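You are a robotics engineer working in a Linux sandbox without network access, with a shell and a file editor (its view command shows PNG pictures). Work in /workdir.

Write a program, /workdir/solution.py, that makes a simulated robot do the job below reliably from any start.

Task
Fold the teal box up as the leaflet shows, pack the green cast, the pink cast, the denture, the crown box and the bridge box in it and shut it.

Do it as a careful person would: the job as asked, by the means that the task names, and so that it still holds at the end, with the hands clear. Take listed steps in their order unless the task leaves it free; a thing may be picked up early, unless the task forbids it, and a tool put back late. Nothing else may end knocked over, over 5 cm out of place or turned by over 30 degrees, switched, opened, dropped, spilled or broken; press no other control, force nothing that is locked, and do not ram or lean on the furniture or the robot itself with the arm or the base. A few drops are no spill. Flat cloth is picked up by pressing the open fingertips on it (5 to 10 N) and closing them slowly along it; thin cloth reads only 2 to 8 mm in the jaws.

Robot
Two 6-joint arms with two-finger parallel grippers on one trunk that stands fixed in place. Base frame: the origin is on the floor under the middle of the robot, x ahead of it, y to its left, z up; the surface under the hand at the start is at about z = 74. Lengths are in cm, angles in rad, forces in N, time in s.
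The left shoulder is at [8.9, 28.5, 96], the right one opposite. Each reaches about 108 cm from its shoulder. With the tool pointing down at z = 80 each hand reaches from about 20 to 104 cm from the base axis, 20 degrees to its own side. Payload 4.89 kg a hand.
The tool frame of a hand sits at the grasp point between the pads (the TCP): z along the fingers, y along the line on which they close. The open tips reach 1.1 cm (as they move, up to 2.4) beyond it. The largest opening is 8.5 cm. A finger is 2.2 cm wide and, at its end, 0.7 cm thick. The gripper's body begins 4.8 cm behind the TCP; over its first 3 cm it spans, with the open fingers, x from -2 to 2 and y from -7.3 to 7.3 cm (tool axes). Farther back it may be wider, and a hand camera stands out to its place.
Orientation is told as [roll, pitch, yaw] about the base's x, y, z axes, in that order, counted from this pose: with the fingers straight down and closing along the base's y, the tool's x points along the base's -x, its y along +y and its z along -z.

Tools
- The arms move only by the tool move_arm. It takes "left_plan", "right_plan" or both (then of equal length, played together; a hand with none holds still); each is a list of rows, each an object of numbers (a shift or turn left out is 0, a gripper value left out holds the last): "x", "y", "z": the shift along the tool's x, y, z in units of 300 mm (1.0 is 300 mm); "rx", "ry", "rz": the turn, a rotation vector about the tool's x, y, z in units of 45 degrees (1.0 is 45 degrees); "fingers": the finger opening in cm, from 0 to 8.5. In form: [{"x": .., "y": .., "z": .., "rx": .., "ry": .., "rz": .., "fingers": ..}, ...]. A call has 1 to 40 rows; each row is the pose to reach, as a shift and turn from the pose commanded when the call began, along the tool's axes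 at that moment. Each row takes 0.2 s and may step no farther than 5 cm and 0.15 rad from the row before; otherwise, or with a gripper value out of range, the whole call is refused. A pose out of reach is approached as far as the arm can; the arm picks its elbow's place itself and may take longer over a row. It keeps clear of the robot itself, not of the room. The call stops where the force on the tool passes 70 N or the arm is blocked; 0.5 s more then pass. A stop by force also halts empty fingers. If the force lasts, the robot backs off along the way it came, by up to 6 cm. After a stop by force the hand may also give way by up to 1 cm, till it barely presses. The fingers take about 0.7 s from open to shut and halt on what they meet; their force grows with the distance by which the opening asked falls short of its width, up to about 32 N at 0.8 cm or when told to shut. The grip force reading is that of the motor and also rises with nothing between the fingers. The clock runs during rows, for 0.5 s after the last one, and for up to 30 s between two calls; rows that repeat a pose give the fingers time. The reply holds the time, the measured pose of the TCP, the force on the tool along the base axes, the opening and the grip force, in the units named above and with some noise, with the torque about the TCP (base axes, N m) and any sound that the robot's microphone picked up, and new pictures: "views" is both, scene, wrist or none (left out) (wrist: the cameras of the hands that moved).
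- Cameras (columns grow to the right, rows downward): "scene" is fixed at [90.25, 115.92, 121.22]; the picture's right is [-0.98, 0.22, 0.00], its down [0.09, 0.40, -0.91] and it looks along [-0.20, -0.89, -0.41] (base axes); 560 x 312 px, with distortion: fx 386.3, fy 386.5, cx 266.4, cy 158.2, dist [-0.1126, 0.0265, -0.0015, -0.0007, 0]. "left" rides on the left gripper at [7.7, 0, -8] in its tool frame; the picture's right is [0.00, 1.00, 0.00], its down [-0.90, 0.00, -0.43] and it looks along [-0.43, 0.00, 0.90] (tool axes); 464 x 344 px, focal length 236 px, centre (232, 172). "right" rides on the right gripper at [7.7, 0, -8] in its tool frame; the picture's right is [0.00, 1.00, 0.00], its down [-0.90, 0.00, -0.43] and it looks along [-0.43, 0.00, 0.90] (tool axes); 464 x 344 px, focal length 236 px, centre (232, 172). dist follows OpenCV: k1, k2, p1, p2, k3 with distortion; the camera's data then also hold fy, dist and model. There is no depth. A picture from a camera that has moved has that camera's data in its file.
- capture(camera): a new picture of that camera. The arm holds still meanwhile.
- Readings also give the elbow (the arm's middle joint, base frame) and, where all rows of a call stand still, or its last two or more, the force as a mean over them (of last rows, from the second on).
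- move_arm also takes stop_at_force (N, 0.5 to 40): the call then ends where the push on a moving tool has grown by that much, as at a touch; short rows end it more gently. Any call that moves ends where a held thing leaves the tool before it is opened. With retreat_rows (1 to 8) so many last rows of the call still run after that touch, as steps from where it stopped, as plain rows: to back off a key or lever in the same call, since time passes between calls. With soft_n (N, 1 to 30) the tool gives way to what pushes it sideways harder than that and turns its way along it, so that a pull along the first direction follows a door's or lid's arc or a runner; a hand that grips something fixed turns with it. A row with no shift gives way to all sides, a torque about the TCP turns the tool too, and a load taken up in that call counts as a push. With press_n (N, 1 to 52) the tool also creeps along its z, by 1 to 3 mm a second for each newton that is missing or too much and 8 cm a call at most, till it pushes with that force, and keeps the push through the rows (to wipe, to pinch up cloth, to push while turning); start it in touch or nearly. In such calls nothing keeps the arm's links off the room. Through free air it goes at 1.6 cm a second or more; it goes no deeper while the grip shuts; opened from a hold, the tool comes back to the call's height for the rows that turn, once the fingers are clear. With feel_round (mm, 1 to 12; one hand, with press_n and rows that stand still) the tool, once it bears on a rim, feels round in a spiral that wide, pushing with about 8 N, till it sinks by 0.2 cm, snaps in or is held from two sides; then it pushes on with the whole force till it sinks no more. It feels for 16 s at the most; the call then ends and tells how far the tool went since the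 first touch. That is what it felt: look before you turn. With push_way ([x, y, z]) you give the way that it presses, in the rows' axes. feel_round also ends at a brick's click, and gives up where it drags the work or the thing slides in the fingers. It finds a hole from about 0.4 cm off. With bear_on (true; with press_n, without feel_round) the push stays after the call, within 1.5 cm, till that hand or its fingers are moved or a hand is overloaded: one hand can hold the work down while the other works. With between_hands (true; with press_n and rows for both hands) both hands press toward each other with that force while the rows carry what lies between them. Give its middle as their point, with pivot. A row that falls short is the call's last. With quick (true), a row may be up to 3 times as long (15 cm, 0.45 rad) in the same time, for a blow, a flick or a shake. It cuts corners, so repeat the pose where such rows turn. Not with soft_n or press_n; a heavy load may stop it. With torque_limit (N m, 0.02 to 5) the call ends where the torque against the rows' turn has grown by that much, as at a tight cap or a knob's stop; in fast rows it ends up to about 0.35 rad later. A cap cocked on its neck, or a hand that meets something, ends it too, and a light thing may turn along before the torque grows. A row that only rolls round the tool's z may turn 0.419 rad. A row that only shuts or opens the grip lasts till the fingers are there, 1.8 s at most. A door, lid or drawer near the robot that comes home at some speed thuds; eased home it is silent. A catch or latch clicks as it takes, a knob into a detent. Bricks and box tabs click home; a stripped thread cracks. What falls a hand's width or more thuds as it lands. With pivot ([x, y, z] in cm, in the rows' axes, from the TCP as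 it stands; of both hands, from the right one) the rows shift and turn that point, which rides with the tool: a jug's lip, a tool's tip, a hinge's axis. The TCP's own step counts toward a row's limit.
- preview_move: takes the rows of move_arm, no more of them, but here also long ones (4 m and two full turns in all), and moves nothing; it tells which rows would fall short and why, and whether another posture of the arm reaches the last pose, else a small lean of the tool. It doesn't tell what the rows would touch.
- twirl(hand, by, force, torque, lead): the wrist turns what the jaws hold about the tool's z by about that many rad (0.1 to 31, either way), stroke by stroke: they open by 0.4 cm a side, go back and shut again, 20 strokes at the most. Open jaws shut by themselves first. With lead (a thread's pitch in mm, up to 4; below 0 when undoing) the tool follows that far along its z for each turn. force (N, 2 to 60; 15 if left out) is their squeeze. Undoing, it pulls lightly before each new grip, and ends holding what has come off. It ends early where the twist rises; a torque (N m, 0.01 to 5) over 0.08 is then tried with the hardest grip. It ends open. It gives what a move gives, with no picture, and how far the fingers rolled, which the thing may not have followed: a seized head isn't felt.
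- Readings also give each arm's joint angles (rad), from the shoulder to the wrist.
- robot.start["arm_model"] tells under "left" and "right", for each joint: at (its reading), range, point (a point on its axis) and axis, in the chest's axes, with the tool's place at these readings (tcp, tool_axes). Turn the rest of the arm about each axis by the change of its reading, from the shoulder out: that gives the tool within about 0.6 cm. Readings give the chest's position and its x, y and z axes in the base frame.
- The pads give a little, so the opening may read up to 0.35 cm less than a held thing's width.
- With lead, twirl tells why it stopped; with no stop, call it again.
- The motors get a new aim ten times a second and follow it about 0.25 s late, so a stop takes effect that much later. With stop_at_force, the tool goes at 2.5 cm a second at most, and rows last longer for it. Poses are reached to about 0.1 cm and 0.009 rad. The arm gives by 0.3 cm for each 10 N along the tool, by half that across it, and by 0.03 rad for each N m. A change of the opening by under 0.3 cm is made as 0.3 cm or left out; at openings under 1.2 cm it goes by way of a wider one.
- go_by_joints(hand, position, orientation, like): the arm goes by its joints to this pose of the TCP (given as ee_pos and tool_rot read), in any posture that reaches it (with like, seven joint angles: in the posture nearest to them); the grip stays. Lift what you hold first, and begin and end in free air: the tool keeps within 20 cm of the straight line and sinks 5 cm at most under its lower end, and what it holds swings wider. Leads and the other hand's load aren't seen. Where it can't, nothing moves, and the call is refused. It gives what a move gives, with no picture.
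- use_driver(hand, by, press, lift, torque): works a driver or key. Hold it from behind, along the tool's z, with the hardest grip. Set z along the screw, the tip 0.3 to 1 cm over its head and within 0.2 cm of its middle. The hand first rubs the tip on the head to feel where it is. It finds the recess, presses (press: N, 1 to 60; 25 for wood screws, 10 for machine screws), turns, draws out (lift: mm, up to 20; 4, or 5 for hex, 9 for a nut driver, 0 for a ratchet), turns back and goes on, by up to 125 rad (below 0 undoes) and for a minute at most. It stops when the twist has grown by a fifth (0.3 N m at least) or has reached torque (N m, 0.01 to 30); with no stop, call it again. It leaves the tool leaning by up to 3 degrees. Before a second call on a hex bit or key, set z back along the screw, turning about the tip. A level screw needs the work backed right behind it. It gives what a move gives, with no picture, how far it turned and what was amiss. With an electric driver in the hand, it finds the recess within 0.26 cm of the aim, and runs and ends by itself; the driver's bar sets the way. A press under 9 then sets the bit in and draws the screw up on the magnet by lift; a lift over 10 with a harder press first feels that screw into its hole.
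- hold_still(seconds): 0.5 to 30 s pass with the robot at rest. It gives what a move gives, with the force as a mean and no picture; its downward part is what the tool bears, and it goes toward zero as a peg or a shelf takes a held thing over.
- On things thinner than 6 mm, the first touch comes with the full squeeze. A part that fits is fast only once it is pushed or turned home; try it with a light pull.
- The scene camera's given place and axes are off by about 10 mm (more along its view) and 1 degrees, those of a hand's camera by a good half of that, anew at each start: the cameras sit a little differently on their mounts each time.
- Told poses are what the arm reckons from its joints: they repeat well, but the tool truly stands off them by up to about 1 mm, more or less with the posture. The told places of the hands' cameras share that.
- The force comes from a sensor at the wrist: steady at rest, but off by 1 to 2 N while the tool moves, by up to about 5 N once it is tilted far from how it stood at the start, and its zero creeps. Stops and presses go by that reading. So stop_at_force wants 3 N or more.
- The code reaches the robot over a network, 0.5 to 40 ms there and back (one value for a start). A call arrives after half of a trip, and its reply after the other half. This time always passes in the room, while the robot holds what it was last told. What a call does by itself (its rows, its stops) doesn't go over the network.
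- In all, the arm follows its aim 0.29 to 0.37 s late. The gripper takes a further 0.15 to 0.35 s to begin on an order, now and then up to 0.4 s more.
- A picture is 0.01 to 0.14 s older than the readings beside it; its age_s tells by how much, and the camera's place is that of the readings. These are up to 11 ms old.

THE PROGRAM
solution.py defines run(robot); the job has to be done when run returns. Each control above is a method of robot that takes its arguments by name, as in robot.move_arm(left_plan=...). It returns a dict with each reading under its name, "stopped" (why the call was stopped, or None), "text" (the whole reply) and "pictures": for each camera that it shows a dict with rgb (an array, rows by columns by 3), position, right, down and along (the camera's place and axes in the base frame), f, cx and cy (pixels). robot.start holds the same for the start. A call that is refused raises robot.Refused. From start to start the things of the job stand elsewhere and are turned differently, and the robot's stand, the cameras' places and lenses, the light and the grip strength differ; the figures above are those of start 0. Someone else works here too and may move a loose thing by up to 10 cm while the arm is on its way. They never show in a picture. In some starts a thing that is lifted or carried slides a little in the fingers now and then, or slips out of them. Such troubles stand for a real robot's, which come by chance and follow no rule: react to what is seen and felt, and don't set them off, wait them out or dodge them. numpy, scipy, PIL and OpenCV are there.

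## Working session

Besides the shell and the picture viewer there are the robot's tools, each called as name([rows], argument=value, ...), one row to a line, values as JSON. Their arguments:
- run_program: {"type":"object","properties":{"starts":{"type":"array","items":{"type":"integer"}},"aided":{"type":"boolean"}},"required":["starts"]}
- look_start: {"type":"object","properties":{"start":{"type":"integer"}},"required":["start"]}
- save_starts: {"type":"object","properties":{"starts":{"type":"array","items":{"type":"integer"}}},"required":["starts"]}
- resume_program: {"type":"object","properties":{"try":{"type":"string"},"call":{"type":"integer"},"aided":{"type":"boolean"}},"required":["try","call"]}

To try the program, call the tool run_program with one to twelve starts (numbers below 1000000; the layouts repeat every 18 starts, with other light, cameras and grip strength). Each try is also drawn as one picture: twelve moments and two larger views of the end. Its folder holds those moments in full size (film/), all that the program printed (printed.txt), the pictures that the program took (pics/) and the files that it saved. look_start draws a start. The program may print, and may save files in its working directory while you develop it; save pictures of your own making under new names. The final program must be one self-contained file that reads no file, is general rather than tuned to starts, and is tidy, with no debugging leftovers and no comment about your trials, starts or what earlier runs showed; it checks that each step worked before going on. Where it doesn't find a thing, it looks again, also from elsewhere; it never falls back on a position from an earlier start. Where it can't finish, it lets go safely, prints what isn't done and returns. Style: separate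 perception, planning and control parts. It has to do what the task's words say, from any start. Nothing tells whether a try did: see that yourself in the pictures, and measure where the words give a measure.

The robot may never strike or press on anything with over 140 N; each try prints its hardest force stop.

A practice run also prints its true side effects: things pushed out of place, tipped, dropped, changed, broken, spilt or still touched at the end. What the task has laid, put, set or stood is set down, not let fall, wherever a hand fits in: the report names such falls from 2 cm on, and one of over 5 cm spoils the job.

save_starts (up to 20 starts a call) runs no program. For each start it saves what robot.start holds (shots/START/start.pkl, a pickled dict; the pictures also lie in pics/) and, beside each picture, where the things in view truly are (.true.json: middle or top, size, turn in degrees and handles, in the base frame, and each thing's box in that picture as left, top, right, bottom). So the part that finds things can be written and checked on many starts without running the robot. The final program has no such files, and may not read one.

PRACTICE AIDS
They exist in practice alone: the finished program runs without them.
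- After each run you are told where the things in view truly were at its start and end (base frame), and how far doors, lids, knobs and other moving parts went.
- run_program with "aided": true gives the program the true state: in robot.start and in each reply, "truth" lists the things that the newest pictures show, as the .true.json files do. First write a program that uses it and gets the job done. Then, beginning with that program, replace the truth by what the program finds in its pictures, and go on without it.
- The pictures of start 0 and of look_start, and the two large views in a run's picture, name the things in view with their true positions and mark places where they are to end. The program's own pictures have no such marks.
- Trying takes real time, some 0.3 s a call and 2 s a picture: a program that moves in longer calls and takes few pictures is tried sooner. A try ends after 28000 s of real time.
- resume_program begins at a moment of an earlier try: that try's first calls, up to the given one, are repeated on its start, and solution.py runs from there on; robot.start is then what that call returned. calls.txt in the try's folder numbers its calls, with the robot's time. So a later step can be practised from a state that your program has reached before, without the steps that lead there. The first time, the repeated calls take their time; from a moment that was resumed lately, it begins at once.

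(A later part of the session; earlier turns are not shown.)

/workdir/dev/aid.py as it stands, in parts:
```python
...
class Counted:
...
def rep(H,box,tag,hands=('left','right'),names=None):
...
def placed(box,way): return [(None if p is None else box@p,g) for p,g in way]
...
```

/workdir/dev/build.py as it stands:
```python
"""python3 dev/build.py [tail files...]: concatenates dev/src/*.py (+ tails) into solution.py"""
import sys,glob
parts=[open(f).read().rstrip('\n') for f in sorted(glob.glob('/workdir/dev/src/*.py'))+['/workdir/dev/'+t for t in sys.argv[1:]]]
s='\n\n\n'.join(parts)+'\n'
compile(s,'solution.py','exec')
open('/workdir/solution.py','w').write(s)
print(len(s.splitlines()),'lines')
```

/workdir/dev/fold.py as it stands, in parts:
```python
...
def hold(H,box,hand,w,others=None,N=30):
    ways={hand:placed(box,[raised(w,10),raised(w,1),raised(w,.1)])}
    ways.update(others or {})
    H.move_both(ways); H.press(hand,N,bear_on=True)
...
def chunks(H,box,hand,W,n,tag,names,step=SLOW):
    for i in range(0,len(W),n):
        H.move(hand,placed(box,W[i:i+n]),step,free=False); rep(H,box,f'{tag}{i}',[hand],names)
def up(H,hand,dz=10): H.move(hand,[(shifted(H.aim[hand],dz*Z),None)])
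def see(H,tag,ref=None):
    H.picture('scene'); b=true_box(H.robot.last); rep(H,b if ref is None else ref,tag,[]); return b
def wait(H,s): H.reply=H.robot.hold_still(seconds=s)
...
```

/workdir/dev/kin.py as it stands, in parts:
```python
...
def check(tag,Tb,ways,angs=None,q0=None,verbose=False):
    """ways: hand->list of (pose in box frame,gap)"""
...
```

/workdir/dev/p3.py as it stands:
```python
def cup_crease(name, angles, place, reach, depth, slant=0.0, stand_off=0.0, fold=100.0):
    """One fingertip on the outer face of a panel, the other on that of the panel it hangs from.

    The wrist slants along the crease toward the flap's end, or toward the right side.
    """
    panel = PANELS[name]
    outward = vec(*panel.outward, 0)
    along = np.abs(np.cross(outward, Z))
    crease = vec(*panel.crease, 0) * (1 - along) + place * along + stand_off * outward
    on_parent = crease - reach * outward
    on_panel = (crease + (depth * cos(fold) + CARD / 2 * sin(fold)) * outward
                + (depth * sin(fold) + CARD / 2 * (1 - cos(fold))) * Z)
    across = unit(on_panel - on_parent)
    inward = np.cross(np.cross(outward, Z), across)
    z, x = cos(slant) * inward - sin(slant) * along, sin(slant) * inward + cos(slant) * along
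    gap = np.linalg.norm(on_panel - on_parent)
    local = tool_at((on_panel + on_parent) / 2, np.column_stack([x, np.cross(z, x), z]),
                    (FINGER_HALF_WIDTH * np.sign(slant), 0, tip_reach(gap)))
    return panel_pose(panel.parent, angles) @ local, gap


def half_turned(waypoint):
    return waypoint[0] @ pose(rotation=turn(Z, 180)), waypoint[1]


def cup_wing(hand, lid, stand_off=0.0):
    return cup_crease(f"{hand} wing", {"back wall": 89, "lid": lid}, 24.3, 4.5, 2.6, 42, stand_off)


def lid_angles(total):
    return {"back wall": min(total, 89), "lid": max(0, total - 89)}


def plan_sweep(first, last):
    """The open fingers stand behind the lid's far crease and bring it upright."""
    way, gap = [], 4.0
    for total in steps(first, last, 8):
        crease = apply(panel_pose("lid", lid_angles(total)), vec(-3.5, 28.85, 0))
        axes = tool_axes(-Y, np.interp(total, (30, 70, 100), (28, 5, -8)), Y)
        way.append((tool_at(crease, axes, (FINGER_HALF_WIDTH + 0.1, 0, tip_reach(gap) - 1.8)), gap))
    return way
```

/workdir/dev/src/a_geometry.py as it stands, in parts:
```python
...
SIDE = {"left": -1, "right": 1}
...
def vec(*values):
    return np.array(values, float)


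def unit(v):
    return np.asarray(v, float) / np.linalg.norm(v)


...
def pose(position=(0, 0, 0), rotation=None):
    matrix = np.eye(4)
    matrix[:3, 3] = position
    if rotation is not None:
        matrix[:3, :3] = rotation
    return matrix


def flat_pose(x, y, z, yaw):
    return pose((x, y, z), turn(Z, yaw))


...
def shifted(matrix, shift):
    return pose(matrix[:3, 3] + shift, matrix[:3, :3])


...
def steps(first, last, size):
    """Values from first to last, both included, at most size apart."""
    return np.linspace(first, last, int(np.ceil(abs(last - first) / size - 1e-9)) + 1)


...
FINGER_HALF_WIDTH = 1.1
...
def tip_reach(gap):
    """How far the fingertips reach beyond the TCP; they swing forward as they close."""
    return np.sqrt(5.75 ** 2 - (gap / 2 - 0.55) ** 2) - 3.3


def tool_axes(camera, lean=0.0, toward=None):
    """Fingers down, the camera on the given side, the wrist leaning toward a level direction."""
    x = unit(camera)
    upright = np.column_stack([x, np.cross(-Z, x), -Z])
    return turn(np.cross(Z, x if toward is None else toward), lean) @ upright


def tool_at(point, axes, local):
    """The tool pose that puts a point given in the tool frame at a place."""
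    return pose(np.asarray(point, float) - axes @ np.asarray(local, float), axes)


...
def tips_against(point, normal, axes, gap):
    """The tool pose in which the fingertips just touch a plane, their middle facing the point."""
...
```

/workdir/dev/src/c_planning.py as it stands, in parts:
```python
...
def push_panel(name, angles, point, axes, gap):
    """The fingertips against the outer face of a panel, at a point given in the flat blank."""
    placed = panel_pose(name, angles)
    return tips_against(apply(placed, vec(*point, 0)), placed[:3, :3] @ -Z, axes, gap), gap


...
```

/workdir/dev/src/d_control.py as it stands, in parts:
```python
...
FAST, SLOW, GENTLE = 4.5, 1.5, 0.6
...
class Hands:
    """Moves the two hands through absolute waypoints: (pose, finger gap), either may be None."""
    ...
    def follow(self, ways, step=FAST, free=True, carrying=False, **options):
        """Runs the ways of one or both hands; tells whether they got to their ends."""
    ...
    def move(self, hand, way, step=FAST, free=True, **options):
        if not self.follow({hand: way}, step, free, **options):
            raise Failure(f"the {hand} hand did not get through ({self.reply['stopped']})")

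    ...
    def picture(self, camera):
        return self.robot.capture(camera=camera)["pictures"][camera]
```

resume_program(try="runs/033_start0", call=259, aided=true)

```text
start 0: the program ran to its end; ended at 521 s after 18 calls; force stops 0; side effects: case box lid is still touched; case box right dust is still touched; case box left dust is still touched; picture: runs/035_start0/film.png
truly, at the start (base frame, cm): teal box middle [70.1, 18.4, 74.1], turned -26.0 degrees; green cast middle [87.8, 61.0, 75.3], turned 139.0 degrees; teal box inside top [70.2, 18.5, 74.3], turned -26.0 degrees; pink cast middle [102.7, 57.6, 75.3], turned 34.0 degrees; denture middle [52.0, -7.0, 75.0], turned -132.0 degrees; crown box middle [71.9, -9.0, 75.1], turned -21.0 degrees; bridge box middle [44.0, 12.1, 75.1], turned -93.0 degrees; teal box left back ear middle [63.7, 33.5, 74.1], turned to 0.0 degrees (shut 90.0, open 0.0); teal box left side middle [59.0, 23.9, 74.1], turned to 0.0 degrees (shut 90.0, open 0.0); teal box inner wall middle [62.5, 3.1, 74.1], turned to -0.0 degrees (shut 90.0, open 0.0); teal box left lid wing middle [69.5, 42.8, 74.1], turned to 0.0 degrees (shut 90.0, open 0.0); teal box wall top middle [63.9, 5.8, 74.1], turned to -0.0 degrees (shut 90.0, open 0.0); teal box front wall middle [65.2, 8.6, 74.1], turned to -0.0 degrees (shut 90.0, open 0.0); teal box left front ear middle [54.2, 14.2, 74.1], turned to -0.0 degrees (shut 90.0, open 0.0); teal box back wall middle [74.9, 28.2, 74.1], turned to -0.0 degrees (shut 90.0, open 0.0); teal box right front ear middle [76.4, 3.2, 74.1], turned to -0.0 degrees (shut 90.0, open 0.0)
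truly, at the end (base frame, cm): teal box middle [53.1, 5.2, 74.1], turned -67.0 degrees; green cast middle [56.7, 7.5, 75.6], turned 40.0 degrees; teal box inside top [53.2, 5.3, 74.3], turned -67.0 degrees; pink cast middle [57.6, 2.0, 75.6], turned -98.0 degrees; denture middle [49.1, 6.2, 75.3], turned 111.0 degrees; crown box middle [52.2, 11.6, 75.4], turned 23.0 degrees; bridge box middle [52.0, -0.1, 75.4], turned -156.0 degrees; teal box right lid wing middle [56.7, -3.3, 81.3], turned to 88.1 degrees (shut 90.0, open 0.0); teal box left lid wing middle [49.6, 13.3, 81.3], turned to 101.5 degrees (shut 90.0, open 0.0); teal box right side middle [56.8, -3.7, 76.9], turned to 89.9 degrees (shut 90.0, open 0.0); teal box left side middle [49.3, 14.1, 76.9], turned to 89.9 degrees (shut 90.0, open 0.0); teal box lid middle [54.2, 5.7, 83.0], turned to 63.5 degrees (shut 90.0, open 0.0); teal box lid flap middle [46.0, 2.2, 85.3], turned to 52.8 degrees (shut 90.0, open 0.0); teal box right front ear middle [48.5, -4.1, 76.9], turned to 89.6 degrees (shut 90.0, open 0.0); teal box wall top middle [45.8, 2.1, 79.6], turned to 94.4 degrees (shut 90.0, open 0.0); teal box right back ear middle [62.9, 2.1, 76.9], turned to 90.0 degrees (shut 90.0, open 0.0)
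truly, parts that move: teal box left back ear turns from 90 (shut) to 0 (open) degrees: 0 at the start, 0 to 90 on the way, 90 at the end; teal box left side turns from 90 (shut) to 0 (open) degrees: 0 at the start, 0 to 89.9 on the way, 89.9 at the end; teal box inner wall turns from 90 (shut) to 0 (open) degrees: -0 at the start, -0 to 84.9 on the way, 84.9 at the end; teal box left lid wing turns from 90 (shut) to 0 (open) degrees: 0 at the start, 0 to 104.5 on the way, 101.5 at the end; teal box wall top turns from 90 (shut) to 0 (open) degrees: -0 at the start, -0 to 94.4 on the way, 94.4 at the end; teal box front wall turns from 90 (shut) to 0 (open) degrees: -0 at the start, -0 to 89.5 on the way, 89.5 at the end; teal box left front ear turns from 90 (shut) to 0 (open) degrees: -0 at the start, -0 to -0 on the way, -0 at the end; teal box back wall turns from 90 (shut) to 0 (open) degrees: -0 at the start, -0 to 90.4 on the way, 90.4 at the end
.] g4.99 | BW=90 LID=9 LW=51 RW=50 FLAP=53
[267] hookL t=510 box -0.07,-0.50,0.0 z74.1 tl0 |l [-9.92  5.75 15.23] F[-1.2  0.8 -1. ] M[-11. -14.   0.] g4.99 |r [ 9.9   5.8  15.12] F[-3.3  0.2 -0.3] M[ -7. -32.  16.] g4.99 | BW=90 LID=7 LW=51 RW=50 FLAP=53
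[268] squeeze 1.8 t=512 box -0.12,-0.60,0.1 z74.1 tl0 |l [-9.01  5.83 15.18] F[-1.9 -0.1 -0.5] M[ -4. -12.   0.] g5.04 |r [ 9.07  5.83 15.14] F[-1.3 -0.2 -0.3] M[  1. -33.  16.] g4.99 | BW=90 LID=7 LW=62 RW=60 FLAP=53
[269] squeeze 0.9 t=513 box -0.16,-0.68,-0.0 z74.1 tl0 |l [-8.16  5.83 15.17] F[-3.6  0.7 -1.2] M[ -8. -16.  -2.] g5.04 |r [ 8.18  5.82 15.14] F[ 0.3 -0.9  0.7] M[ -0. -30.  19.] g5.04 | BW=90 LID=6 LW=79 RW=73 FLAP=53
[270] squeeze 0 t=514 box -0.37,-0.88,0.2 z74.1 tl0 |l [-7.31  5.82 15.21] F[-5.   0.  -0.5] M[-11. -14. -10.] g5.07 |r [ 7.34  5.79 15.17] F[ 1.4 -0.1 -0.4] M[  1. -33.  18.] g5.07 | BW=89 LID=6 LW=103 RW=85 FLAP=53
[271] lid 24 t=515 box -0.41,-1.00,-0.0 z74.1 tl0 |l [-7.24  3.85 14.52] F[-3.9 -0.1  0.9] M[ 3. -7. -5.] g5.07 |r [ 7.23  3.86 14.43] F[1.1 0.4 1.3] M[ -2. -32.  11.] g5.07 | BW=90 LID=16 LW=104 RW=88 FLAP=53
[272] lid 36 t=517 box -0.42,-1.11,-0.5 z74.1 tl0 |l [-7.24  2.13 13.39] F[-4.5 -0.8  2. ] M[ 8. -4.  1.] g5.07 |r [ 7.29  2.09 13.34] F[ 1.4  0.4 -0.1] M[ -5. -23.   4.] g5.04 | BW=90 LID=28 LW=104 RW=86 FLAP=53
[273] lid 44 t=518 box -0.43,-1.12,-0.6 z74.1 tl0 |l [-7.28  1.08 12.51] F[-5.1 -1.1  1.7] M[20. -1.  1.] g5.07 |r [ 7.26  1.09 12.41] F[2.2 0.1 1.5] M[-11. -24.   5.] g5.04 | BW=90 LID=37 LW=104 RW=87 FLAP=53
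[274] lid 52 t=519 box -0.43,-1.13,-0.6 z74.1 tl0 |l [-7.28  0.18 11.44] F[-3.9 -2.3  2.8] M[21. -0.  7.] g5.07 |r [ 7.27  0.19 11.31] F[ 0.8 -0.   1.8] M[ -9. -11.  -1.] g5.04 | LID=46 LW=103 RW=87 FLAP=53
[275] lid 60 t=520 box -0.34,-1.06,-0.7 z74.1 tl0 |l [-7.26 -0.51 10.28] F[-5.9 -1.5  2.6] M[18. -6.  0.] g5.07 |r [ 7.29 -0.51 10.21] F[ 2.6 -0.4  2. ] M[-12.  -9.   2.] g5.04 | LID=54 LW=102 RW=88 FLAP=53
[276] lid 68 t=521 box -0.31,-1.01,-0.9 z74.1 tl0 |l [-7.28 -1.07  8.96] F[-5.3 -2.4  2.7] M[10. -4. -1.] g5.07 |r [ 7.31 -1.08  8.9 ] F[3.4 0.7 2.5] M[-15. -15.   5.] g5.04 | LID=64 LW=102 RW=88 FLAP=53
[277] end t=521 box -0.31,-1.01,-0.9 z74.1 tl0 | LS=90 RS=90 LBE=90 RBE=90 WT=94 LID=64 FLAP=53 LW=102 RW=88
{'left side': 89.9, 'right side': 89.9, 'left back ear': 90.0, 'right back ear': 90.0, 'front wall': 89.5, 'wall top': 94.4, 'inner wall': 84.9, 'flap': 52.8, 'left wing': 101.5, 'back wall': 90.4, 'lid': 63.5, 'right wing': 88.1}
```

```bash
cd /workdir/dev
python3 - <<'E'
s=open('p3.py').read()
s=s.replace("stand_off=0.0, fold=100.0)","spread=0.0, fold=100.0)").replace(" + stand_off * outward","")
s=s.replace("    across = unit(on_panel - on_parent)\n","    across = unit(on_panel - on_parent)\n    on_panel = on_panel + spread * across\n")
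s=s.replace("def cup_wing(hand, lid, stand_off=0.0)","def cup_wing(hand, lid, spread=0.0)").replace("42, stand_off)","42, spread)")
s=s.replace("(30, 70, 100), (28, 5, -8))","(30, 70, 100, 120), (28, 5, -4, -10))")
s=s.replace("        way.append((tool_at(crease, axes, (FINGER_HALF_WIDTH + 0.1, 0, tip_reach(gap) - 1.8)), gap))",
"""        if total < 95:
            way.append((tool_at(crease, axes, (FINGER_HALF_WIDTH + 0.1, 0, tip_reach(gap) - 1.8)), gap))
        else:
            way.append(push_panel("lid", lid_angles(total), (-3.5 , 27.4), axes, gap))""")
open('p3.py','w').write(s)
E
cat > t12.py <<'E'
NC=['back wall','lid','left wing','right wing','flap']
def back_off(w,d): return (w[0]@pose((0,0,-d)),w[1])
def off(w,*d): return (shifted(w[0],vec(*d)),w[1])
def run(robot):
    robot=Counted(robot,259); H=Hands(robot); N=NC; L,R='left','right'
    box=see(H,'start')
    W=plan_sweep(30,117); w=W[0]
    H.move(L,placed(box,[off(w,0,3,16),off(w,0,2,0),w])); rep(H,box,'behind',[L],N)
    chunks(H,box,L,W[1:],4,'sweep',N,2.5)
    box=see(H,'swept',box)
    w=cup_wing(R,20,3.3)
    H.move(R,placed(box,[off(w,10,0,3),off(w,3,1,0),w,cup_wing(R,25,3.3)])); rep(H,box,'hookR',[L,R],N)
    w=cup_wing(L,21,3.3)
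    H.move(L,placed(box,[off(W[-1],0,2,1),off(W[-1],-6,4,4),off(w,-5,3,3),off(w,-3,1,0),w,cup_wing(L,25,3.3)])); rep(H,box,'hookL',[L,R],N)
    for so in(2.4,1.6,.8,0):
        H.follow({h:placed(box,[cup_wing(h,25,so)]) for h in SIDE},GENTLE,False); rep(H,box,f'squeeze {so}',[L,R],N)
    for a in(36,48,58,68):
        H.follow({h:placed(box,[cup_wing(h,a-4),cup_wing(h,a)]) for h in SIDE},SLOW,False); rep(H,box,f'lid {a}',[L,R],N)
    w=cup_wing(L,68,1.5); H.move(L,placed(box,[w,w,back_off(w,6)]),free=False); rep(H,box,'L off',[L,R],N)
    box=see(H,'in',box)
    B=lid_angles(89+68); b=half_turned(cup_crease('lid',B,-3,2.5,3.0,0,fold=68))
    H.move(L,placed(box,[off(back_off(b,6),-3,0,4),back_off(b,3)])); H.move(L,placed(box,[b]),GENTLE,False); rep(H,box,'L back',[L,R],N)
    w=cup_wing(R,68,1.5); H.move(R,placed(box,[w,w,back_off(w,6)]),free=False); rep(H,box,'R off',[L,R],N)
    def F(a,sp): return cup_crease('flap',lid_angles(89+a),2,4,2.3,0,sp,fold=108)
    w=F(62,3.3); H.move(R,placed(box,[off(back_off(w,6),3,0,2),back_off(w,3),w])); rep(H,box,'R flap',[L,R],N)
    for sp in(2.4,1.6,.8,0):
        H.move(R,placed(box,[F(65,sp)]),GENTLE,False); rep(H,box,f'squeeze {sp}',[L,R],N)
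    for a in(69,72,75,78):
        H.move(R,placed(box,[F(a,0)]),GENTLE,False); rep(H,box,f'lid {a}',[L,R],N)
    see(H,'end',box); print(robot.ang)
E
cd .. && python3 dev/build.py aid.py fold.py p3.py t12.py
```

```text
680 lines
```

resume_program(try="runs/033_start0", call=259, aided=true)

```text
start 0: the program ran to its end; ended at 549 s after 34 calls; force stops 0; side effects: case box back is still touched; case box flap is still touched; picture: runs/036_start0/film.png
truly, at the start (base frame, cm): teal box middle [70.1, 18.4, 74.1], turned -26.0 degrees; green cast middle [87.8, 61.0, 75.3], turned 139.0 degrees; teal box inside top [70.2, 18.5, 74.3], turned -26.0 degrees; pink cast middle [102.7, 57.6, 75.3], turned 34.0 degrees; denture middle [52.0, -7.0, 75.0], turned -132.0 degrees; crown box middle [71.9, -9.0, 75.1], turned -21.0 degrees; bridge box middle [44.0, 12.1, 75.1], turned -93.0 degrees; teal box left back ear middle [63.7, 33.5, 74.1], turned to 0.0 degrees (shut 90.0, open 0.0); teal box left side middle [59.0, 23.9, 74.1], turned to 0.0 degrees (shut 90.0, open 0.0); teal box inner wall middle [62.5, 3.1, 74.1], turned to -0.0 degrees (shut 90.0, open 0.0); teal box left lid wing middle [69.5, 42.8, 74.1], turned to 0.0 degrees (shut 90.0, open 0.0); teal box wall top middle [63.9, 5.8, 74.1], turned to -0.0 degrees (shut 90.0, open 0.0); teal box front wall middle [65.2, 8.6, 74.1], turned to -0.0 degrees (shut 90.0, open 0.0); teal box left front ear middle [54.2, 14.2, 74.1], turned to -0.0 degrees (shut 90.0, open 0.0); teal box back wall middle [74.9, 28.2, 74.1], turned to -0.0 degrees (shut 90.0, open 0.0); teal box right front ear middle [76.4, 3.2, 74.1], turned to -0.0 degrees (shut 90.0, open 0.0)
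truly, at the end (base frame, cm): teal box middle [49.7, 3.9, 74.1], turned -62.0 degrees; green cast middle [53.6, 6.6, 75.6], turned 46.0 degrees; pink cast middle [55.0, 1.2, 75.6], turned -91.0 degrees; denture middle [45.7, 4.2, 75.3], turned 119.0 degrees; crown box middle [48.2, 10.1, 75.4], turned 29.0 degrees; teal box lid flap middle [43.6, 0.6, 80.8], turned to 96.2 degrees (shut 90.0, open 0.0); teal box back wall middle [56.9, 7.8, 76.9], turned to 89.0 degrees (shut 90.0, open 0.0); teal box wall top middle [42.8, 0.2, 79.6], turned to 94.4 degrees (shut 90.0, open 0.0); teal box left back ear middle [53.5, 13.5, 76.9], turned to 89.6 degrees (shut 90.0, open 0.0); teal box lid middle [50.4, 4.3, 81.4], turned to 77.9 degrees (shut 90.0, open 0.0); teal box inner wall middle [43.1, 0.4, 76.9], turned to 84.9 degrees (shut 90.0, open 0.0); teal box front wall middle [42.5, 0.1, 76.9], turned to 89.5 degrees (shut 90.0, open 0.0); teal box right front ear middle [45.9, -5.7, 76.9], turned to 89.6 degrees (shut 90.0, open 0.0); teal box right lid wing middle [54.0, -4.3, 79.4], turned to 88.1 degrees (shut 90.0, open 0.0); teal box right back ear middle [59.8, 1.7, 76.9], turned to 89.6 degrees (shut 90.0, open 0.0); teal box left lid wing middle [45.3, 12.1, 79.4], turned to 88.1 degrees (shut 90.0, open 0.0)
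truly, parts that move: teal box left back ear turns from 90 (shut) to 0 (open) degrees: 0 at the start, 0 to 90 on the way, 89.6 at the end; teal box left side turns from 90 (shut) to 0 (open) degrees: 0 at the start, 0 to 89.9 on the way, 89.9 at the end; teal box inner wall turns from 90 (shut) to 0 (open) degrees: -0 at the start, -0 to 84.9 on the way, 84.9 at the end; teal box left lid wing turns from 90 (shut) to 0 (open) degrees: 0 at the start, 0 to 104.9 on the way, 88.1 at the end; teal box wall top turns from 90 (shut) to 0 (open) degrees: -0 at the start, -0 to 94.4 on the way, 94.4 at the end; teal box front wall turns from 90 (shut) to 0 (open) degrees: -0 at the start, -0 to 89.5 on the way, 89.5 at the end; teal box left front ear turns from 90 (shut) to 0 (open) degrees: -0 at the start, -0 to -0 on the way, -0 at the end; teal box back wall turns from 90 (shut) to 0 (open) degrees: -0 at the start, -0 to 90.5 on the way, 89 at the end
0 |l [-2.95  7.02  5.08] F[ 0.6  1.7 -2.8] M[-46.   5. -14.] g4.81 |r [10.22 -3.47 13.53] F[0.2 0.4 0.7] M[-12.   2.   0.] g6.53 | BW=90 LID=62 LW=88 RW=88 FLAP=53
[283] R flap t=536 box -0.12,-0.77,-2.3 z74.1 tl0 |l [-2.96  7.02  5.07] F[ 0.4  1.6 -2.7] M[-45.   4. -12.] g4.81 |r [ 1.94 -5.17 10.85] F[ 0.2 -0.2  2.1] M[-9.  4. -2.] g7.51 | BW=90 LID=64 RW=88 FLAP=64
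[284] squeeze 2.4 t=538 box -0.13,-0.54,-2.5 z74.1 tl0 |l [-2.95  7.01  5.08] F[ 0.5  1.7 -2.8] M[-48.   3. -12.] g4.81 |r [ 1.99 -5.03 10.21] F[ 0.3 -0.9  2.2] M[-10.   5.   1.] g6.63 | BW=90 LID=65 RW=88 FLAP=77
[285] squeeze 1.6 t=539 box -0.20,0.14,-1.5 z74.1 tl0 |l [-2.95  7.03  5.1 ] F[ 0.3  2.4 -2.2] M[-51.   5. -13.] g4.81 |r [ 1.96 -4.61 10.25] F[ 1.4 -1.1  1.4] M[-6.  7.  3.] g5.88 | BW=90 LID=65 RW=88 FLAP=77
[286] squeeze 0.8 t=541 box -0.13,0.25,-0.7 z74.1 tl0 |l [-2.95  7.1   5.11] F[ 0.2  4.3 -1.1] M[-52.   4. -12.] g4.81 |r [ 2.01 -4.28 10.28] F[ 1.2 -3.   1.3] M[-13.   6.  -3.] g5.04 | BW=90 LID=65 RW=88 FLAP=85
[287] squeeze 0 t=542 box -0.12,0.26,-0.7 z74.1 tl0 |l [-2.95  7.12  5.14] F[ 0.   4.9 -0.4] M[-55.   4. -13.] g4.81 |r [ 1.98 -3.9  10.39] F[ 1.1 -3.2  1.8] M[-6.  6. -4.] g4.37 | BW=90 LID=64 RW=88 FLAP=99
   STOPPED 288 stopped in row 2 (right hand): the held thing left the tool; the commanded pose is now the measured one
[289] lid 69 t=545 box -0.13,0.25,-0.7 z74.1 tl0 |l [-2.96  7.07  5.08] F[ 0.5  2.6 -3.2] M[-44.   2. -13.] g4.81 |r [ 1.99 -4.18  9.62] F[ 1.3 -1.8  4. ] M[ 3. 19. -1.] g4.08 | BW=90 LID=68 RW=88 FLAP=104
[290] lid 72 t=546 box -0.15,0.25,-0.6 z74.1 tl0 |l [-2.96  7.08  5.08] F[ 0.1  2.5 -3.4] M[-42.   0. -11.] g4.81 |r [ 2.   -4.3   8.97] F[ 0.7 -1.5  3.7] M[-4. 14.  1.] g4.08 | BW=89 LID=71 RW=88 FLAP=104
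[291] lid 75 t=547 box -0.15,0.25,-0.6 z74.1 tl0 |l [-2.96  7.08  5.08] F[ 0.1  3.  -3.2] M[-42.   1. -12.] g4.81 |r [ 1.98 -4.47  8.18] F[ 0.9 -2.1  3.3] M[-13.  20.   2.] g4.03 | BW=89 LID=75 RW=88 FLAP=103
[292] lid 78 t=549 box -0.12,0.27,-0.5 z74.1 tl0 |l [-2.96  7.1   5.09] F[ 0.1  3.5 -3.1] M[-39.   1. -12.] g4.81 |r [ 2.02 -4.67  7.59] F[ 1.1 -2.5  2.9] M[-18.  17.   5.] g4.37 | BW=89 LID=78 RW=88 FLAP=96
[293] end t=549 box -0.12,0.27,-0.5 z74.1 tl0 | LBE=90 RBE=90 FW=90 WT=94 IW=85 BW=89 LID=78 FLAP=96 RW=88
{'left side': 89.9, 'right side': 90.0, 'left back ear': 89.6, 'right back ear': 89.6, 'front wall': 89.5, 'wall top': 94.4, 'inner wall': 84.9, 'flap': 96.2, 'left wing': 88.1, 'back wall': 89.0, 'lid': 77.9, 'right wing': 88.1}
```

```bash
cd /workdir && cat $(ls -d runs/*|tail -1)/printed.txt | head -24 | sed 's/ M\[[^]]*\]//g; s/z74.1 tl0//'
```

```text
[260] start t=495 box 0.00,0.00,0.0  | LS=90 RS=90 LBE=86 RBE=86 FW=90 WT=94 IW=85 FLAP=53 LW=51
[261] behind t=499 box 0.01,0.02,0.1  |l [-3.51 26.33  8.21] F[ 1.3  0.3 -1.4] g4.00 | BW=38 LID=-0 LW=51 RW=50 FLAP=53
[262] sweep0 t=501 box -0.00,0.02,0.0  |l [-3.52 18.97 16.28] F[ 0.7 -0.6 -1. ] g4.00 | BW=60 LID=2 LW=51 RW=50 FLAP=53
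[263] sweep4 t=503 box 0.01,0.01,0.1  |l [-3.53  8.81 19.12] F[ 0.5 -0.6 -0.1] g4.00 | BW=87 LID=6 LW=51 RW=50 FLAP=53
[264] sweep8 t=505 box 0.13,-2.65,2.9  |l [-3.49  3.09 18.54] F[-0.5  0.2  1.6] g4.00 | BW=90 LID=15 LW=51 RW=50 FLAP=53
[265] swept t=505 box 0.13,-2.65,2.9  | LS=90 LBE=90 RBE=90 WT=94 BW=90 LID=15 FLAP=53 LW=51 RW=50
[266] hookR t=507 box -0.58,-1.88,-1.5  |l [-3.34  5.92 18.49] F[-0.1 -1.3  0.4] g4.00 |r [ 8.58  2.93 13.96] F[-2.2  0.9  0.2] g8.40 | BW=90 LID=12 LW=51 RW=50 FLAP=53
[267] hookL t=510 box -0.44,-2.26,-2.3  |l [-8.6   2.96 14.09] F[-2.3  0.9  1.4] g8.40 |r [ 8.69  2.86 13.98] F[-1.9 -1.1 -0.4] g8.40 | BW=90 LID=11 LW=56 RW=50 FLAP=53
[268] squeeze 2.4 t=512 box -0.52,-1.87,-2.0 z74.3 tl1 |l [-8.45  3.24 14.49] F[-6.2  2.9 -0.2] g8.19 |r [ 8.48  3.09 14.26] F[ 3.1 -3.9 -1.3] g8.03 | BW=89 LID=11 LW=62 RW=55 FLAP=53
[269] squeeze 1.6 t=514 box -0.29,-1.49,-1.0 z74.5 tl2 |l [-8.41  3.49 14.76] F[-14.5   0.3   0.6] g8.16 |r [ 8.44  3.51 14.53] F[10.1 -1.5 -2.3] g7.88 | BW=89 LID=11 LW=63 RW=59 FLAP=53
[270] squeeze 0.8 t=514 box -0.26,-1.30,-1.0 z74.6 tl3 |l [-8.35  3.8  14.98] F[-21.9  -0.5   0.2] g8.16 |r [ 8.48  3.75 14.76] F[18.3 -0.9 -2. ] g7.85 | BW=88 LID=11 LW=63 RW=60 FLAP=53
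[271] squeeze 0 t=515 box -0.15,-1.12,-0.9 z74.7 tl4 |l [-8.29  4.03 15.19] F[-30.2   0.2   0.9] g8.11 |r [ 8.51  4.04 14.98] F[26.4 -1.5 -2.5] g7.85 | BW=87 LID=11 LW=64 RW=61 FLAP=53
   STOPPED 272 stopped in row 2 (left hand): the held thing left the tool; the commanded pose is now the measured one
   STOPPED 273 stopped in row 1 (left hand): the held thing left the tool; the commanded pose is now the measured one
[274] lid 36 t=519 box -0.12,-2.55,2.6  |l [-7.24  2.02 13.35] F[-5.5 -2.7  0.7] g4.99 |r [ 7.33  2.17 13.53] F[3.2 1.3 3.5] g5.12 | BW=90 LID=21 LW=103 RW=90 FLAP=53
[275] lid 48 t=520 box -0.18,-2.39,1.9  |l [-7.19  0.67 11.97] F[-5.1 -2.8  1.7] g4.99 |r [ 7.25  0.65 12.01] F[3.4 0.9 2. ] g5.07 | BW=89 LID=38 LW=104 RW=91 FLAP=53
[276] lid 58 t=521 box -0.19,-2.34,1.8  |l [-7.18 -0.39 10.5 ] F[-5.6 -2.1  2.7] g4.99 |r [ 7.27 -0.35 10.5 ] F[ 2.9 -0.3  1.8] g5.07 | BW=87 LID=52 LW=103 RW=91 FLAP=53
[277] lid 68 t=523 box -0.19,-2.27,1.6  |l [-7.2  -1.08  8.93] F[-5.2 -2.6  2.5] g4.99 |r [ 7.26 -1.09  8.95] F[4.  0.3 2.5] g5.07 | LID=64 LW=103 RW=92 FLAP=53
[278] L off t=524 box -0.57,-2.21,1.7  |l [-10.21  -3.42  13.52] F[-2.6 -1.5  1.6] g6.47 |r [ 7.13 -1.06  8.89] F[ 0.5 -0.   1.1] g4.99 | LID=63 LW=88 RW=88 FLAP=53
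[279] in t=524 box -0.57,-2.21,1.7  | LS=90 RS=90 RBE=90 WT=94 IW=85 LID=63 FLAP=53 LW=88 RW=88
[281] L back t=530 box 0.00,-0.01,-0.0  |l [-2.9   7.11  5.18] F[ 2.   3.1 -0.1] g4.84 |r [7.77 0.92 8.89] F[0.5 0.1 1.1] g4.99 | BW=89 LID=63 LW=88 RW=88 FLAP=53
[282] R off t=532 box -0.13,-0.79,-2.3  |l [-2.95  7.02  5.08] F[ 0.6  1.7 -2.8] g4.81 |r [10.22 -3.47 13.53] F[0.2 0.4 0.7] g6.53 | BW=90 LID=62 LW=88 RW=88 FLAP=53
[283] R flap t=536 box -0.12,-0.77,-2.3  |l [-2.96  7.02  5.07] F[ 0.4  1.6 -2.7] g4.81 |r [ 1.94 -5.17 10.85] F[ 0.2 -0.2  2.1] g7.51 | BW=90 LID=64 RW=88 FLAP=64
[284] squeeze 2.4 t=538 box -0.13,-0.54,-2.5  |l [-2.95  7.01  5.08] F[ 0.5  1.7 -2.8] g4.81 |r [ 1.99 -5.03 10.21] F[ 0.3 -0.9  2.2] g6.63 | BW=90 LID=65 RW=88 FLAP=77
```

```bash
cd /workdir/dev
python3 - <<'E'
s=open('p3.py').read()
s=s.replace("slant=0.0, spread=0.0, fold=100.0)","fold, slant=0.0)").replace("    on_panel = on_panel + spread * across\n","")
s=s.replace("def cup_wing(hand, lid, spread=0.0)","def cup_wing(hand, lid, fold)").replace("24.3, 4.5, 2.6, 42, spread)","24.8, 4.0, 2.6, fold, 42)")
s=s.replace("(30, 70, 100, 120), (28, 5, -4, -10))","(30, 70, 100, 130), (28, 5, -4, -10))")
open('p3.py','w').write(s)
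E
cat > chk5.py <<'E'
from kin import *
exec(open('src/c_planning.py').read());exec(open('p2.py').read());exec(open('p3.py').read())
Tb=flat_pose(54,5.3,74,-66)
A={'left side':90,'right side':90,'left front ear':90,'right front ear':90,'front wall':90,'wall top':90,'inner wall':90,'left back ear':89,'right back ear':89,'flap':53,'left wing':52,'right wing':52}
hw=(tips_against(vec(2,-7.8,5.7),Z,tool_axes(X,25,-Y),3),3)
check('sweep',Tb,{'left':plan_sweep(30,128),'right':[hw]},[{**A,**lid_angles(a)} for a in steps(30,128,8)])
check('hook',Tb,{'left':plan_sweep(115,115),'right':[cup_wing('right',22,35)]},{**A,'back wall':89,'lid':26})
S=steps(35,100,10)
check('squeeze',Tb,{h:[cup_wing(h,26,a) for a in S] for h in SIDE},[{**A,'back wall':89,'lid':26,'left wing':max(a,52),'right wing':max(a,52)} for a in S])
S=steps(26,68,4)
check('cup',Tb,{h:[cup_wing(h,a,100) for a in S] for h in SIDE},[{**A,'back wall':89,'lid':a,'left wing':100,'right wing':100} for a in S])
E
python3 chk5.py
```

```text
sweep {'arm': 3.1, 'table': 8.47, 'err': 0.0} | l elbow>0.81 j5 1.36..1.70 j6 0.42..0.85 | r elbow>2.17 j5 1.65..1.65 j6 -1.41..-1.41
     {'left finger lid': (0.08, 9), 'left body flap': (0.13, 0), 'left finger flap': (0.13, 0), 'right body flap': (0.21, 13)}
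hook {'arm': 3.73, 'table': 17.0, 'err': 0.0} | l elbow>1.80 j5 1.66..1.66 j6 0.80..0.80 | r elbow>0.95 j5 1.41..1.41 j6 0.13..0.13
     {'left finger lid': (0.15, 0)}
squeeze {'arm': 6.18, 'table': 16.52, 'err': 0.0} | l elbow>1.80 j5 1.03..1.23 j6 0.68..0.97 | r elbow>1.08 j5 1.15..1.41 j6 0.13..0.33
     {'left finger left wing': (0.19, 7), 'right finger right wing': (0.19, 7)}
cup {'arm': 9.59, 'table': 9.45, 'err': 0.0} | l elbow>2.04 j5 1.03..1.50 j6 0.97..1.12 | r elbow>1.28 j5 1.05..1.15 j6 0.28..0.33
     {'left finger left wing': (0.19, 0), 'right finger right wing': (0.19, 0)}
```

```bash
cd /workdir/dev && cat > t12.py <<'E'
NC=['back wall','lid','left wing','right wing','flap']
def back_off(w,d): return (w[0]@pose((0,0,-d)),w[1])
def off(w,*d): return (shifted(w[0],vec(*d)),w[1])
def run(robot):
    robot=Counted(robot,259); H=Hands(robot); N=NC; L,R='left','right'
    box=see(H,'start')
    hw=(tips_against(vec(2,-7.8,5.7),Z,tool_axes(X,32,-Y),0),0)
    W=plan_sweep(30,128); w=W[0]
    H.move(L,placed(box,[off(w,0,3,16)]))
    hold(H,box,R,hw,N=12); rep(H,box,'held',[R],N)
    H.move(L,placed(box,[off(w,0,2,0),w])); rep(H,box,'behind',[L],N)
    chunks(H,box,L,W[1:],5,'sweep',N,2.5); wait(H,3); rep(H,box,'top',[L,R],N)
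    W=plan_sweep(122,113); H.move(L,placed(box,W),free=False); rep(H,box,'back',[L,R],N)
    up(H,R,3); box=see(H,'swept',box)
    w=cup_wing(R,20,35)
    H.move(R,placed(box,[off(hw,10,-3,6),off(w,12,-2,2),off(w,4,1,0),w,cup_wing(R,25,35)])); rep(H,box,'hookR',[L,R],N)
    w=cup_wing(L,21,35)
    H.move(L,placed(box,[off(W[-1],0,2,1),off(W[-1],-6,4,4),off(w,-5,3,3),off(w,-3,1,0),w,cup_wing(L,25,35)])); rep(H,box,'hookL',[L,R],N)
    for f in(60,80,100):
        H.follow({h:placed(box,[cup_wing(h,25,f-10),cup_wing(h,25,f),cup_wing(h,25,f)]) for h in SIDE},GENTLE,False); rep(H,box,f'squeeze {f}',[L,R],N)
    for a in(36,48,58,68):
        H.follow({h:placed(box,[cup_wing(h,a-4,100),cup_wing(h,a,100)]) for h in SIDE},SLOW,False); rep(H,box,f'lid {a}',[L,R],N)
    w=cup_wing(L,68,70); H.move(L,placed(box,[w,w,back_off(w,6)]),free=False); rep(H,box,'L off',[L,R],N)
    box=see(H,'in',box)
    B=lid_angles(89+68); b=half_turned(cup_crease('lid',B,-3,2.5,3.0,64))
    H.move(L,placed(box,[off(back_off(b,6),-3,0,4),back_off(b,3)])); H.move(L,placed(box,[b]),GENTLE,False); rep(H,box,'L back',[L,R],N)
    w=cup_wing(R,68,70); H.move(R,placed(box,[w,w,back_off(w,6)]),free=False); rep(H,box,'R off',[L,R],N)
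    def F(a,f): return cup_crease('flap',lid_angles(89+a),1,4,2.3,f)
    w=F(60,38); H.move(R,placed(box,[off(back_off(w,6),3,0,2),back_off(w,3),w])); rep(H,box,'R flap',[L,R],N)
    for f in(60,80,100,110):
        H.move(R,placed(box,[F(65,f-10),F(65,f),F(65,f)]),GENTLE,False); rep(H,box,f'squeeze {f}',[L,R],N)
    for a in(72,78):
        H.move(R,placed(box,[F(a-3,110),F(a,110)]),GENTLE,False); rep(H,box,f'lid {a}',[L,R],N)
    H.move(R,placed(box,[F(78,f) for f in(90,70,50,30,10,0)]),SLOW,False); rep(H,box,f'flat',[L,R],N)
    for a in(83,87,90):
        H.move(R,placed(box,[F(a,0)]*2),GENTLE,False); rep(H,box,f'lid {a}',[L,R],N)
    H.move(L,placed(box,[back_off(b,6),off(back_off(b,6),-10,0,10)])); wait(H,5); rep(H,box,f'wait',[R],N)
    up(H,R,15)
    see(H,'end',box); wait(H,15); see(H,'end',box); H.picture('right'); print(robot.ang)
E
cd .. && python3 dev/build.py aid.py fold.py p3.py t12.py
```

```text
688 lines
```

resume_program(try="runs/033_start0", call=259, aided=true)

```text
start 0: the program ran to its end; ended at 588 s after 44 calls; force stops 0; side effects: none; picture: runs/037_start0/film.png
truly, at the start (base frame, cm): teal box middle [70.1, 18.4, 74.1], turned -26.0 degrees; green cast middle [87.8, 61.0, 75.3], turned 139.0 degrees; teal box inside top [70.2, 18.5, 74.3], turned -26.0 degrees; pink cast middle [102.7, 57.6, 75.3], turned 34.0 degrees; denture middle [52.0, -7.0, 75.0], turned -132.0 degrees; crown box middle [71.9, -9.0, 75.1], turned -21.0 degrees; bridge box middle [44.0, 12.1, 75.1], turned -93.0 degrees; teal box left back ear middle [63.7, 33.5, 74.1], turned to 0.0 degrees (shut 90.0, open 0.0); teal box left side middle [59.0, 23.9, 74.1], turned to 0.0 degrees (shut 90.0, open 0.0); teal box inner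 wall middle [62.5, 3.1, 74.1], turned to -0.0 degrees (shut 90.0, open 0.0); teal box left lid wing middle [69.5, 42.8, 74.1], turned to 0.0 degrees (shut 90.0, open 0.0); teal box wall top middle [63.9, 5.8, 74.1], turned to -0.0 degrees (shut 90.0, open 0.0); teal box front wall middle [65.2, 8.6, 74.1], turned to -0.0 degrees (shut 90.0, open 0.0); teal box left front ear middle [54.2, 14.2, 74.1], turned to -0.0 degrees (shut 90.0, open 0.0); teal box back wall middle [74.9, 28.2, 74.1], turned to -0.0 degrees (shut 90.0, open 0.0); teal box right front ear middle [76.4, 3.2, 74.1], turned to -0.0 degrees (shut 90.0, open 0.0)
truly, at the end (base frame, cm): teal box middle [53.9, 5.6, 74.1], turned -66.0 degrees; green cast middle [57.3, 7.9, 75.6], turned 40.0 degrees; teal box inside top [54.0, 5.7, 74.3], turned -66.0 degrees; pink cast middle [58.2, 2.4, 75.6], turned -98.0 degrees; denture middle [49.7, 6.5, 75.3], turned 111.0 degrees; crown box middle [52.8, 11.9, 75.4], turned 24.0 degrees; teal box wall top middle [46.7, 2.5, 79.6], turned to 94.3 degrees (shut 90.0, open 0.0); teal box lid middle [54.6, 5.9, 79.8], turned to 91.3 degrees (shut 90.0, open 0.0); teal box left back ear middle [58.4, 14.9, 76.9], turned to 89.5 degrees (shut 90.0, open 0.0); teal box lid flap middle [47.5, 2.8, 77.6], turned to 88.3 degrees (shut 90.0, open 0.0); teal box inner wall middle [47.0, 2.6, 76.9], turned to 85.0 degrees (shut 90.0, open 0.0); teal box front wall middle [46.4, 2.4, 76.9], turned to 89.5 degrees (shut 90.0, open 0.0); teal box left lid wing middle [50.5, 14.3, 77.7], turned to 88.1 degrees (shut 90.0, open 0.0); teal box right lid wing middle [57.9, -2.7, 77.7], turned to 88.1 degrees (shut 90.0, open 0.0); teal box back wall middle [61.5, 8.9, 76.9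], turned to 87.6 degrees (shut 90.0, open 0.0); teal box left side middle [50.0, 14.5, 76.9], turned to 89.9 degrees (shut 90.0, open 0.0)
truly, parts that move: teal box left back ear turns from 90 (shut) to 0 (open) degrees: 0 at the start, 0 to 90 on the way, 89.5 at the end; teal box left side turns from 90 (shut) to 0 (open) degrees: 0 at the start, 0 to 89.9 on the way, 89.9 at the end; teal box inner wall turns from 90 (shut) to 0 (open) degrees: -0 at the start, -0 to 85 on the way, 85 at the end; teal box left lid wing turns from 90 (shut) to 0 (open) degrees: 0 at the start, 0 to 99.9 on the way, 88.1 at the end; teal box wall top turns from 90 (shut) to 0 (open) degrees: -0 at the start, -0 to 94.4 on the way, 94.3 at the end; teal box front wall turns from 90 (shut) to 0 (open) degrees: -0 at the start, -0 to 89.8 on the way, 89.5 at the end; teal box left front ear turns from 90 (shut) to 0 (open) degrees: -0 at the start, -0 to -0 on the way, -0 at the end; teal box back wall turns from 90 (shut) to 0 (open) degrees: -0 at the start, -0 to 90.4 on the way, 87.6 at the end
0.5  0.2  0.4] M[-4. -6. -1.] g5.85 | BW=90 LID=66 LW=88 FLAP=53
[288] squeeze 80 t=552 box 0.02,0.19,0.3 z74.1 tl0 |l [-3.01  7.    5.2 ] F[ 0.5  2.8 -2.8] M[-48.   7. -19.] g4.84 |r [ 1.03 -4.34 10.66] F[ 0.5 -2.1  2.4] M[-10.  -3.  -1.] g5.15 | BW=90 LID=66 LW=88 FLAP=68
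[289] squeeze 100 t=553 box 0.04,0.19,0.1 z74.1 tl0 |l [-3.01  7.11  5.23] F[ 0.2  5.7 -3.6] M[-37.   7. -18.] g4.89 |r [ 1.02 -4.07 10.48] F[ 1.7 -3.7  2.8] M[-17.  -0.   2.] g4.52 | BW=88 LID=68 LW=88 FLAP=85
[290] squeeze 110 t=554 box 0.03,0.20,0.2 z74.1 tl0 |l [-3.01  7.15  5.23] F[ 0.   6.4 -4. ] M[-37.   4. -16.] g4.91 |r [ 1.01 -3.96 10.4 ] F[ 2.3 -4.3  2.7] M[-22.   9.   2.] g4.21 | BW=87 LID=69 LW=88 FLAP=93
[291] lid 72 t=556 box 0.02,0.17,0.2 z74.1 tl0 |l [-3.03  7.16  5.23] F[-0.1  6.8 -3.9] M[-35.   8. -18.] g4.91 |r [ 1.   -4.38  8.96] F[ 2.  -3.3  3.2] M[-22.   9.   1.] g4.21 | BW=86 LID=77 LW=88 FLAP=93
[292] lid 78 t=557 box 0.01,0.17,0.1 z74.1 tl0 |l [-3.03  7.14  5.23] F[-0.1  6.  -3.7] M[-36.   8. -18.] g4.91 |r [ 0.98 -4.65  7.59] F[ 1.8 -3.7  3.5] M[-26.  22.   5.] g4.21 | BW=87 LID=82 LW=88 FLAP=95
[293] flat t=559 box 0.05,-0.04,0.4 z74.1 tl0 |l [-3.07  7.    5.21] F[ 0.9  2.1 -3.1] M[-52.   7. -20.] g4.84 |r [ 0.98 -5.77  8.98] F[-1.2 -0.3 -0.1] M[  0. -14.   0.] g6.19 | BW=87 LID=82 LW=88 FLAP=93
[294] lid 83 t=561 box 0.04,-0.04,0.5 z74.1 tl0 |l [-3.06  6.98  5.2 ] F[ 0.9  1.9 -3.1] M[-51.   7. -20.] g4.84 |r [ 1.   -5.93  7.83] F[0.1 0.4 3.1] M[ 9. -6. -2.] g6.24 | BW=87 LID=84 LW=88 FLAP=92
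[295] lid 87 t=562 box 0.04,-0.05,0.5 z74.1 tl0 |l [-3.06  6.97  5.21] F[ 1.1  2.  -3.1] M[-52.   7. -21.] g4.84 |r [ 1.01 -6.03  6.85] F[-0.4 -0.4  3.2] M[ 5. -6.  0.] g6.24 | BW=87 LID=88 LW=88 FLAP=91
[296] lid 90 t=563 box 0.04,-0.04,0.5 z74.1 tl0 |l [-3.07  6.99  5.21] F[ 0.9  2.  -3.2] M[-54.   7. -19.] g4.84 |r [ 1.   -6.11  6.04] F[-0.7 -0.6  2. ] M[ 5. -6. -1.] g6.19 | BW=88 LID=91 LW=88 FLAP=88
[298] wait t=571 box 0.03,-0.05,0.5 z74.1 tl0 |r [ 1.   -6.09  6.03] F[-0.2 -0.5  1.7] M[ 6. -3.  0.] g6.19 | LID=91 LW=88 RW=88 FLAP=88
[300] end t=572 box 0.04,-0.04,0.5 z74.1 tl0 | LBE=90 FW=90 WT=94 IW=85 BW=88 LID=91 FLAP=88 LW=88 RW=88
[302] end t=588 box 0.04,-0.04,0.5 z74.1 tl0 | LBE=90 FW=90 WT=94 IW=85 BW=88 LID=91 FLAP=88 LW=88 RW=88
{'left side': 89.9, 'right side': 89.9, 'left back ear': 89.5, 'right back ear': 89.5, 'front wall': 89.5, 'wall top': 94.3, 'inner wall': 85.0, 'flap': 88.3, 'left wing': 88.1, 'back wall': 87.6, 'lid': 91.3, 'right wing': 88.1}
```

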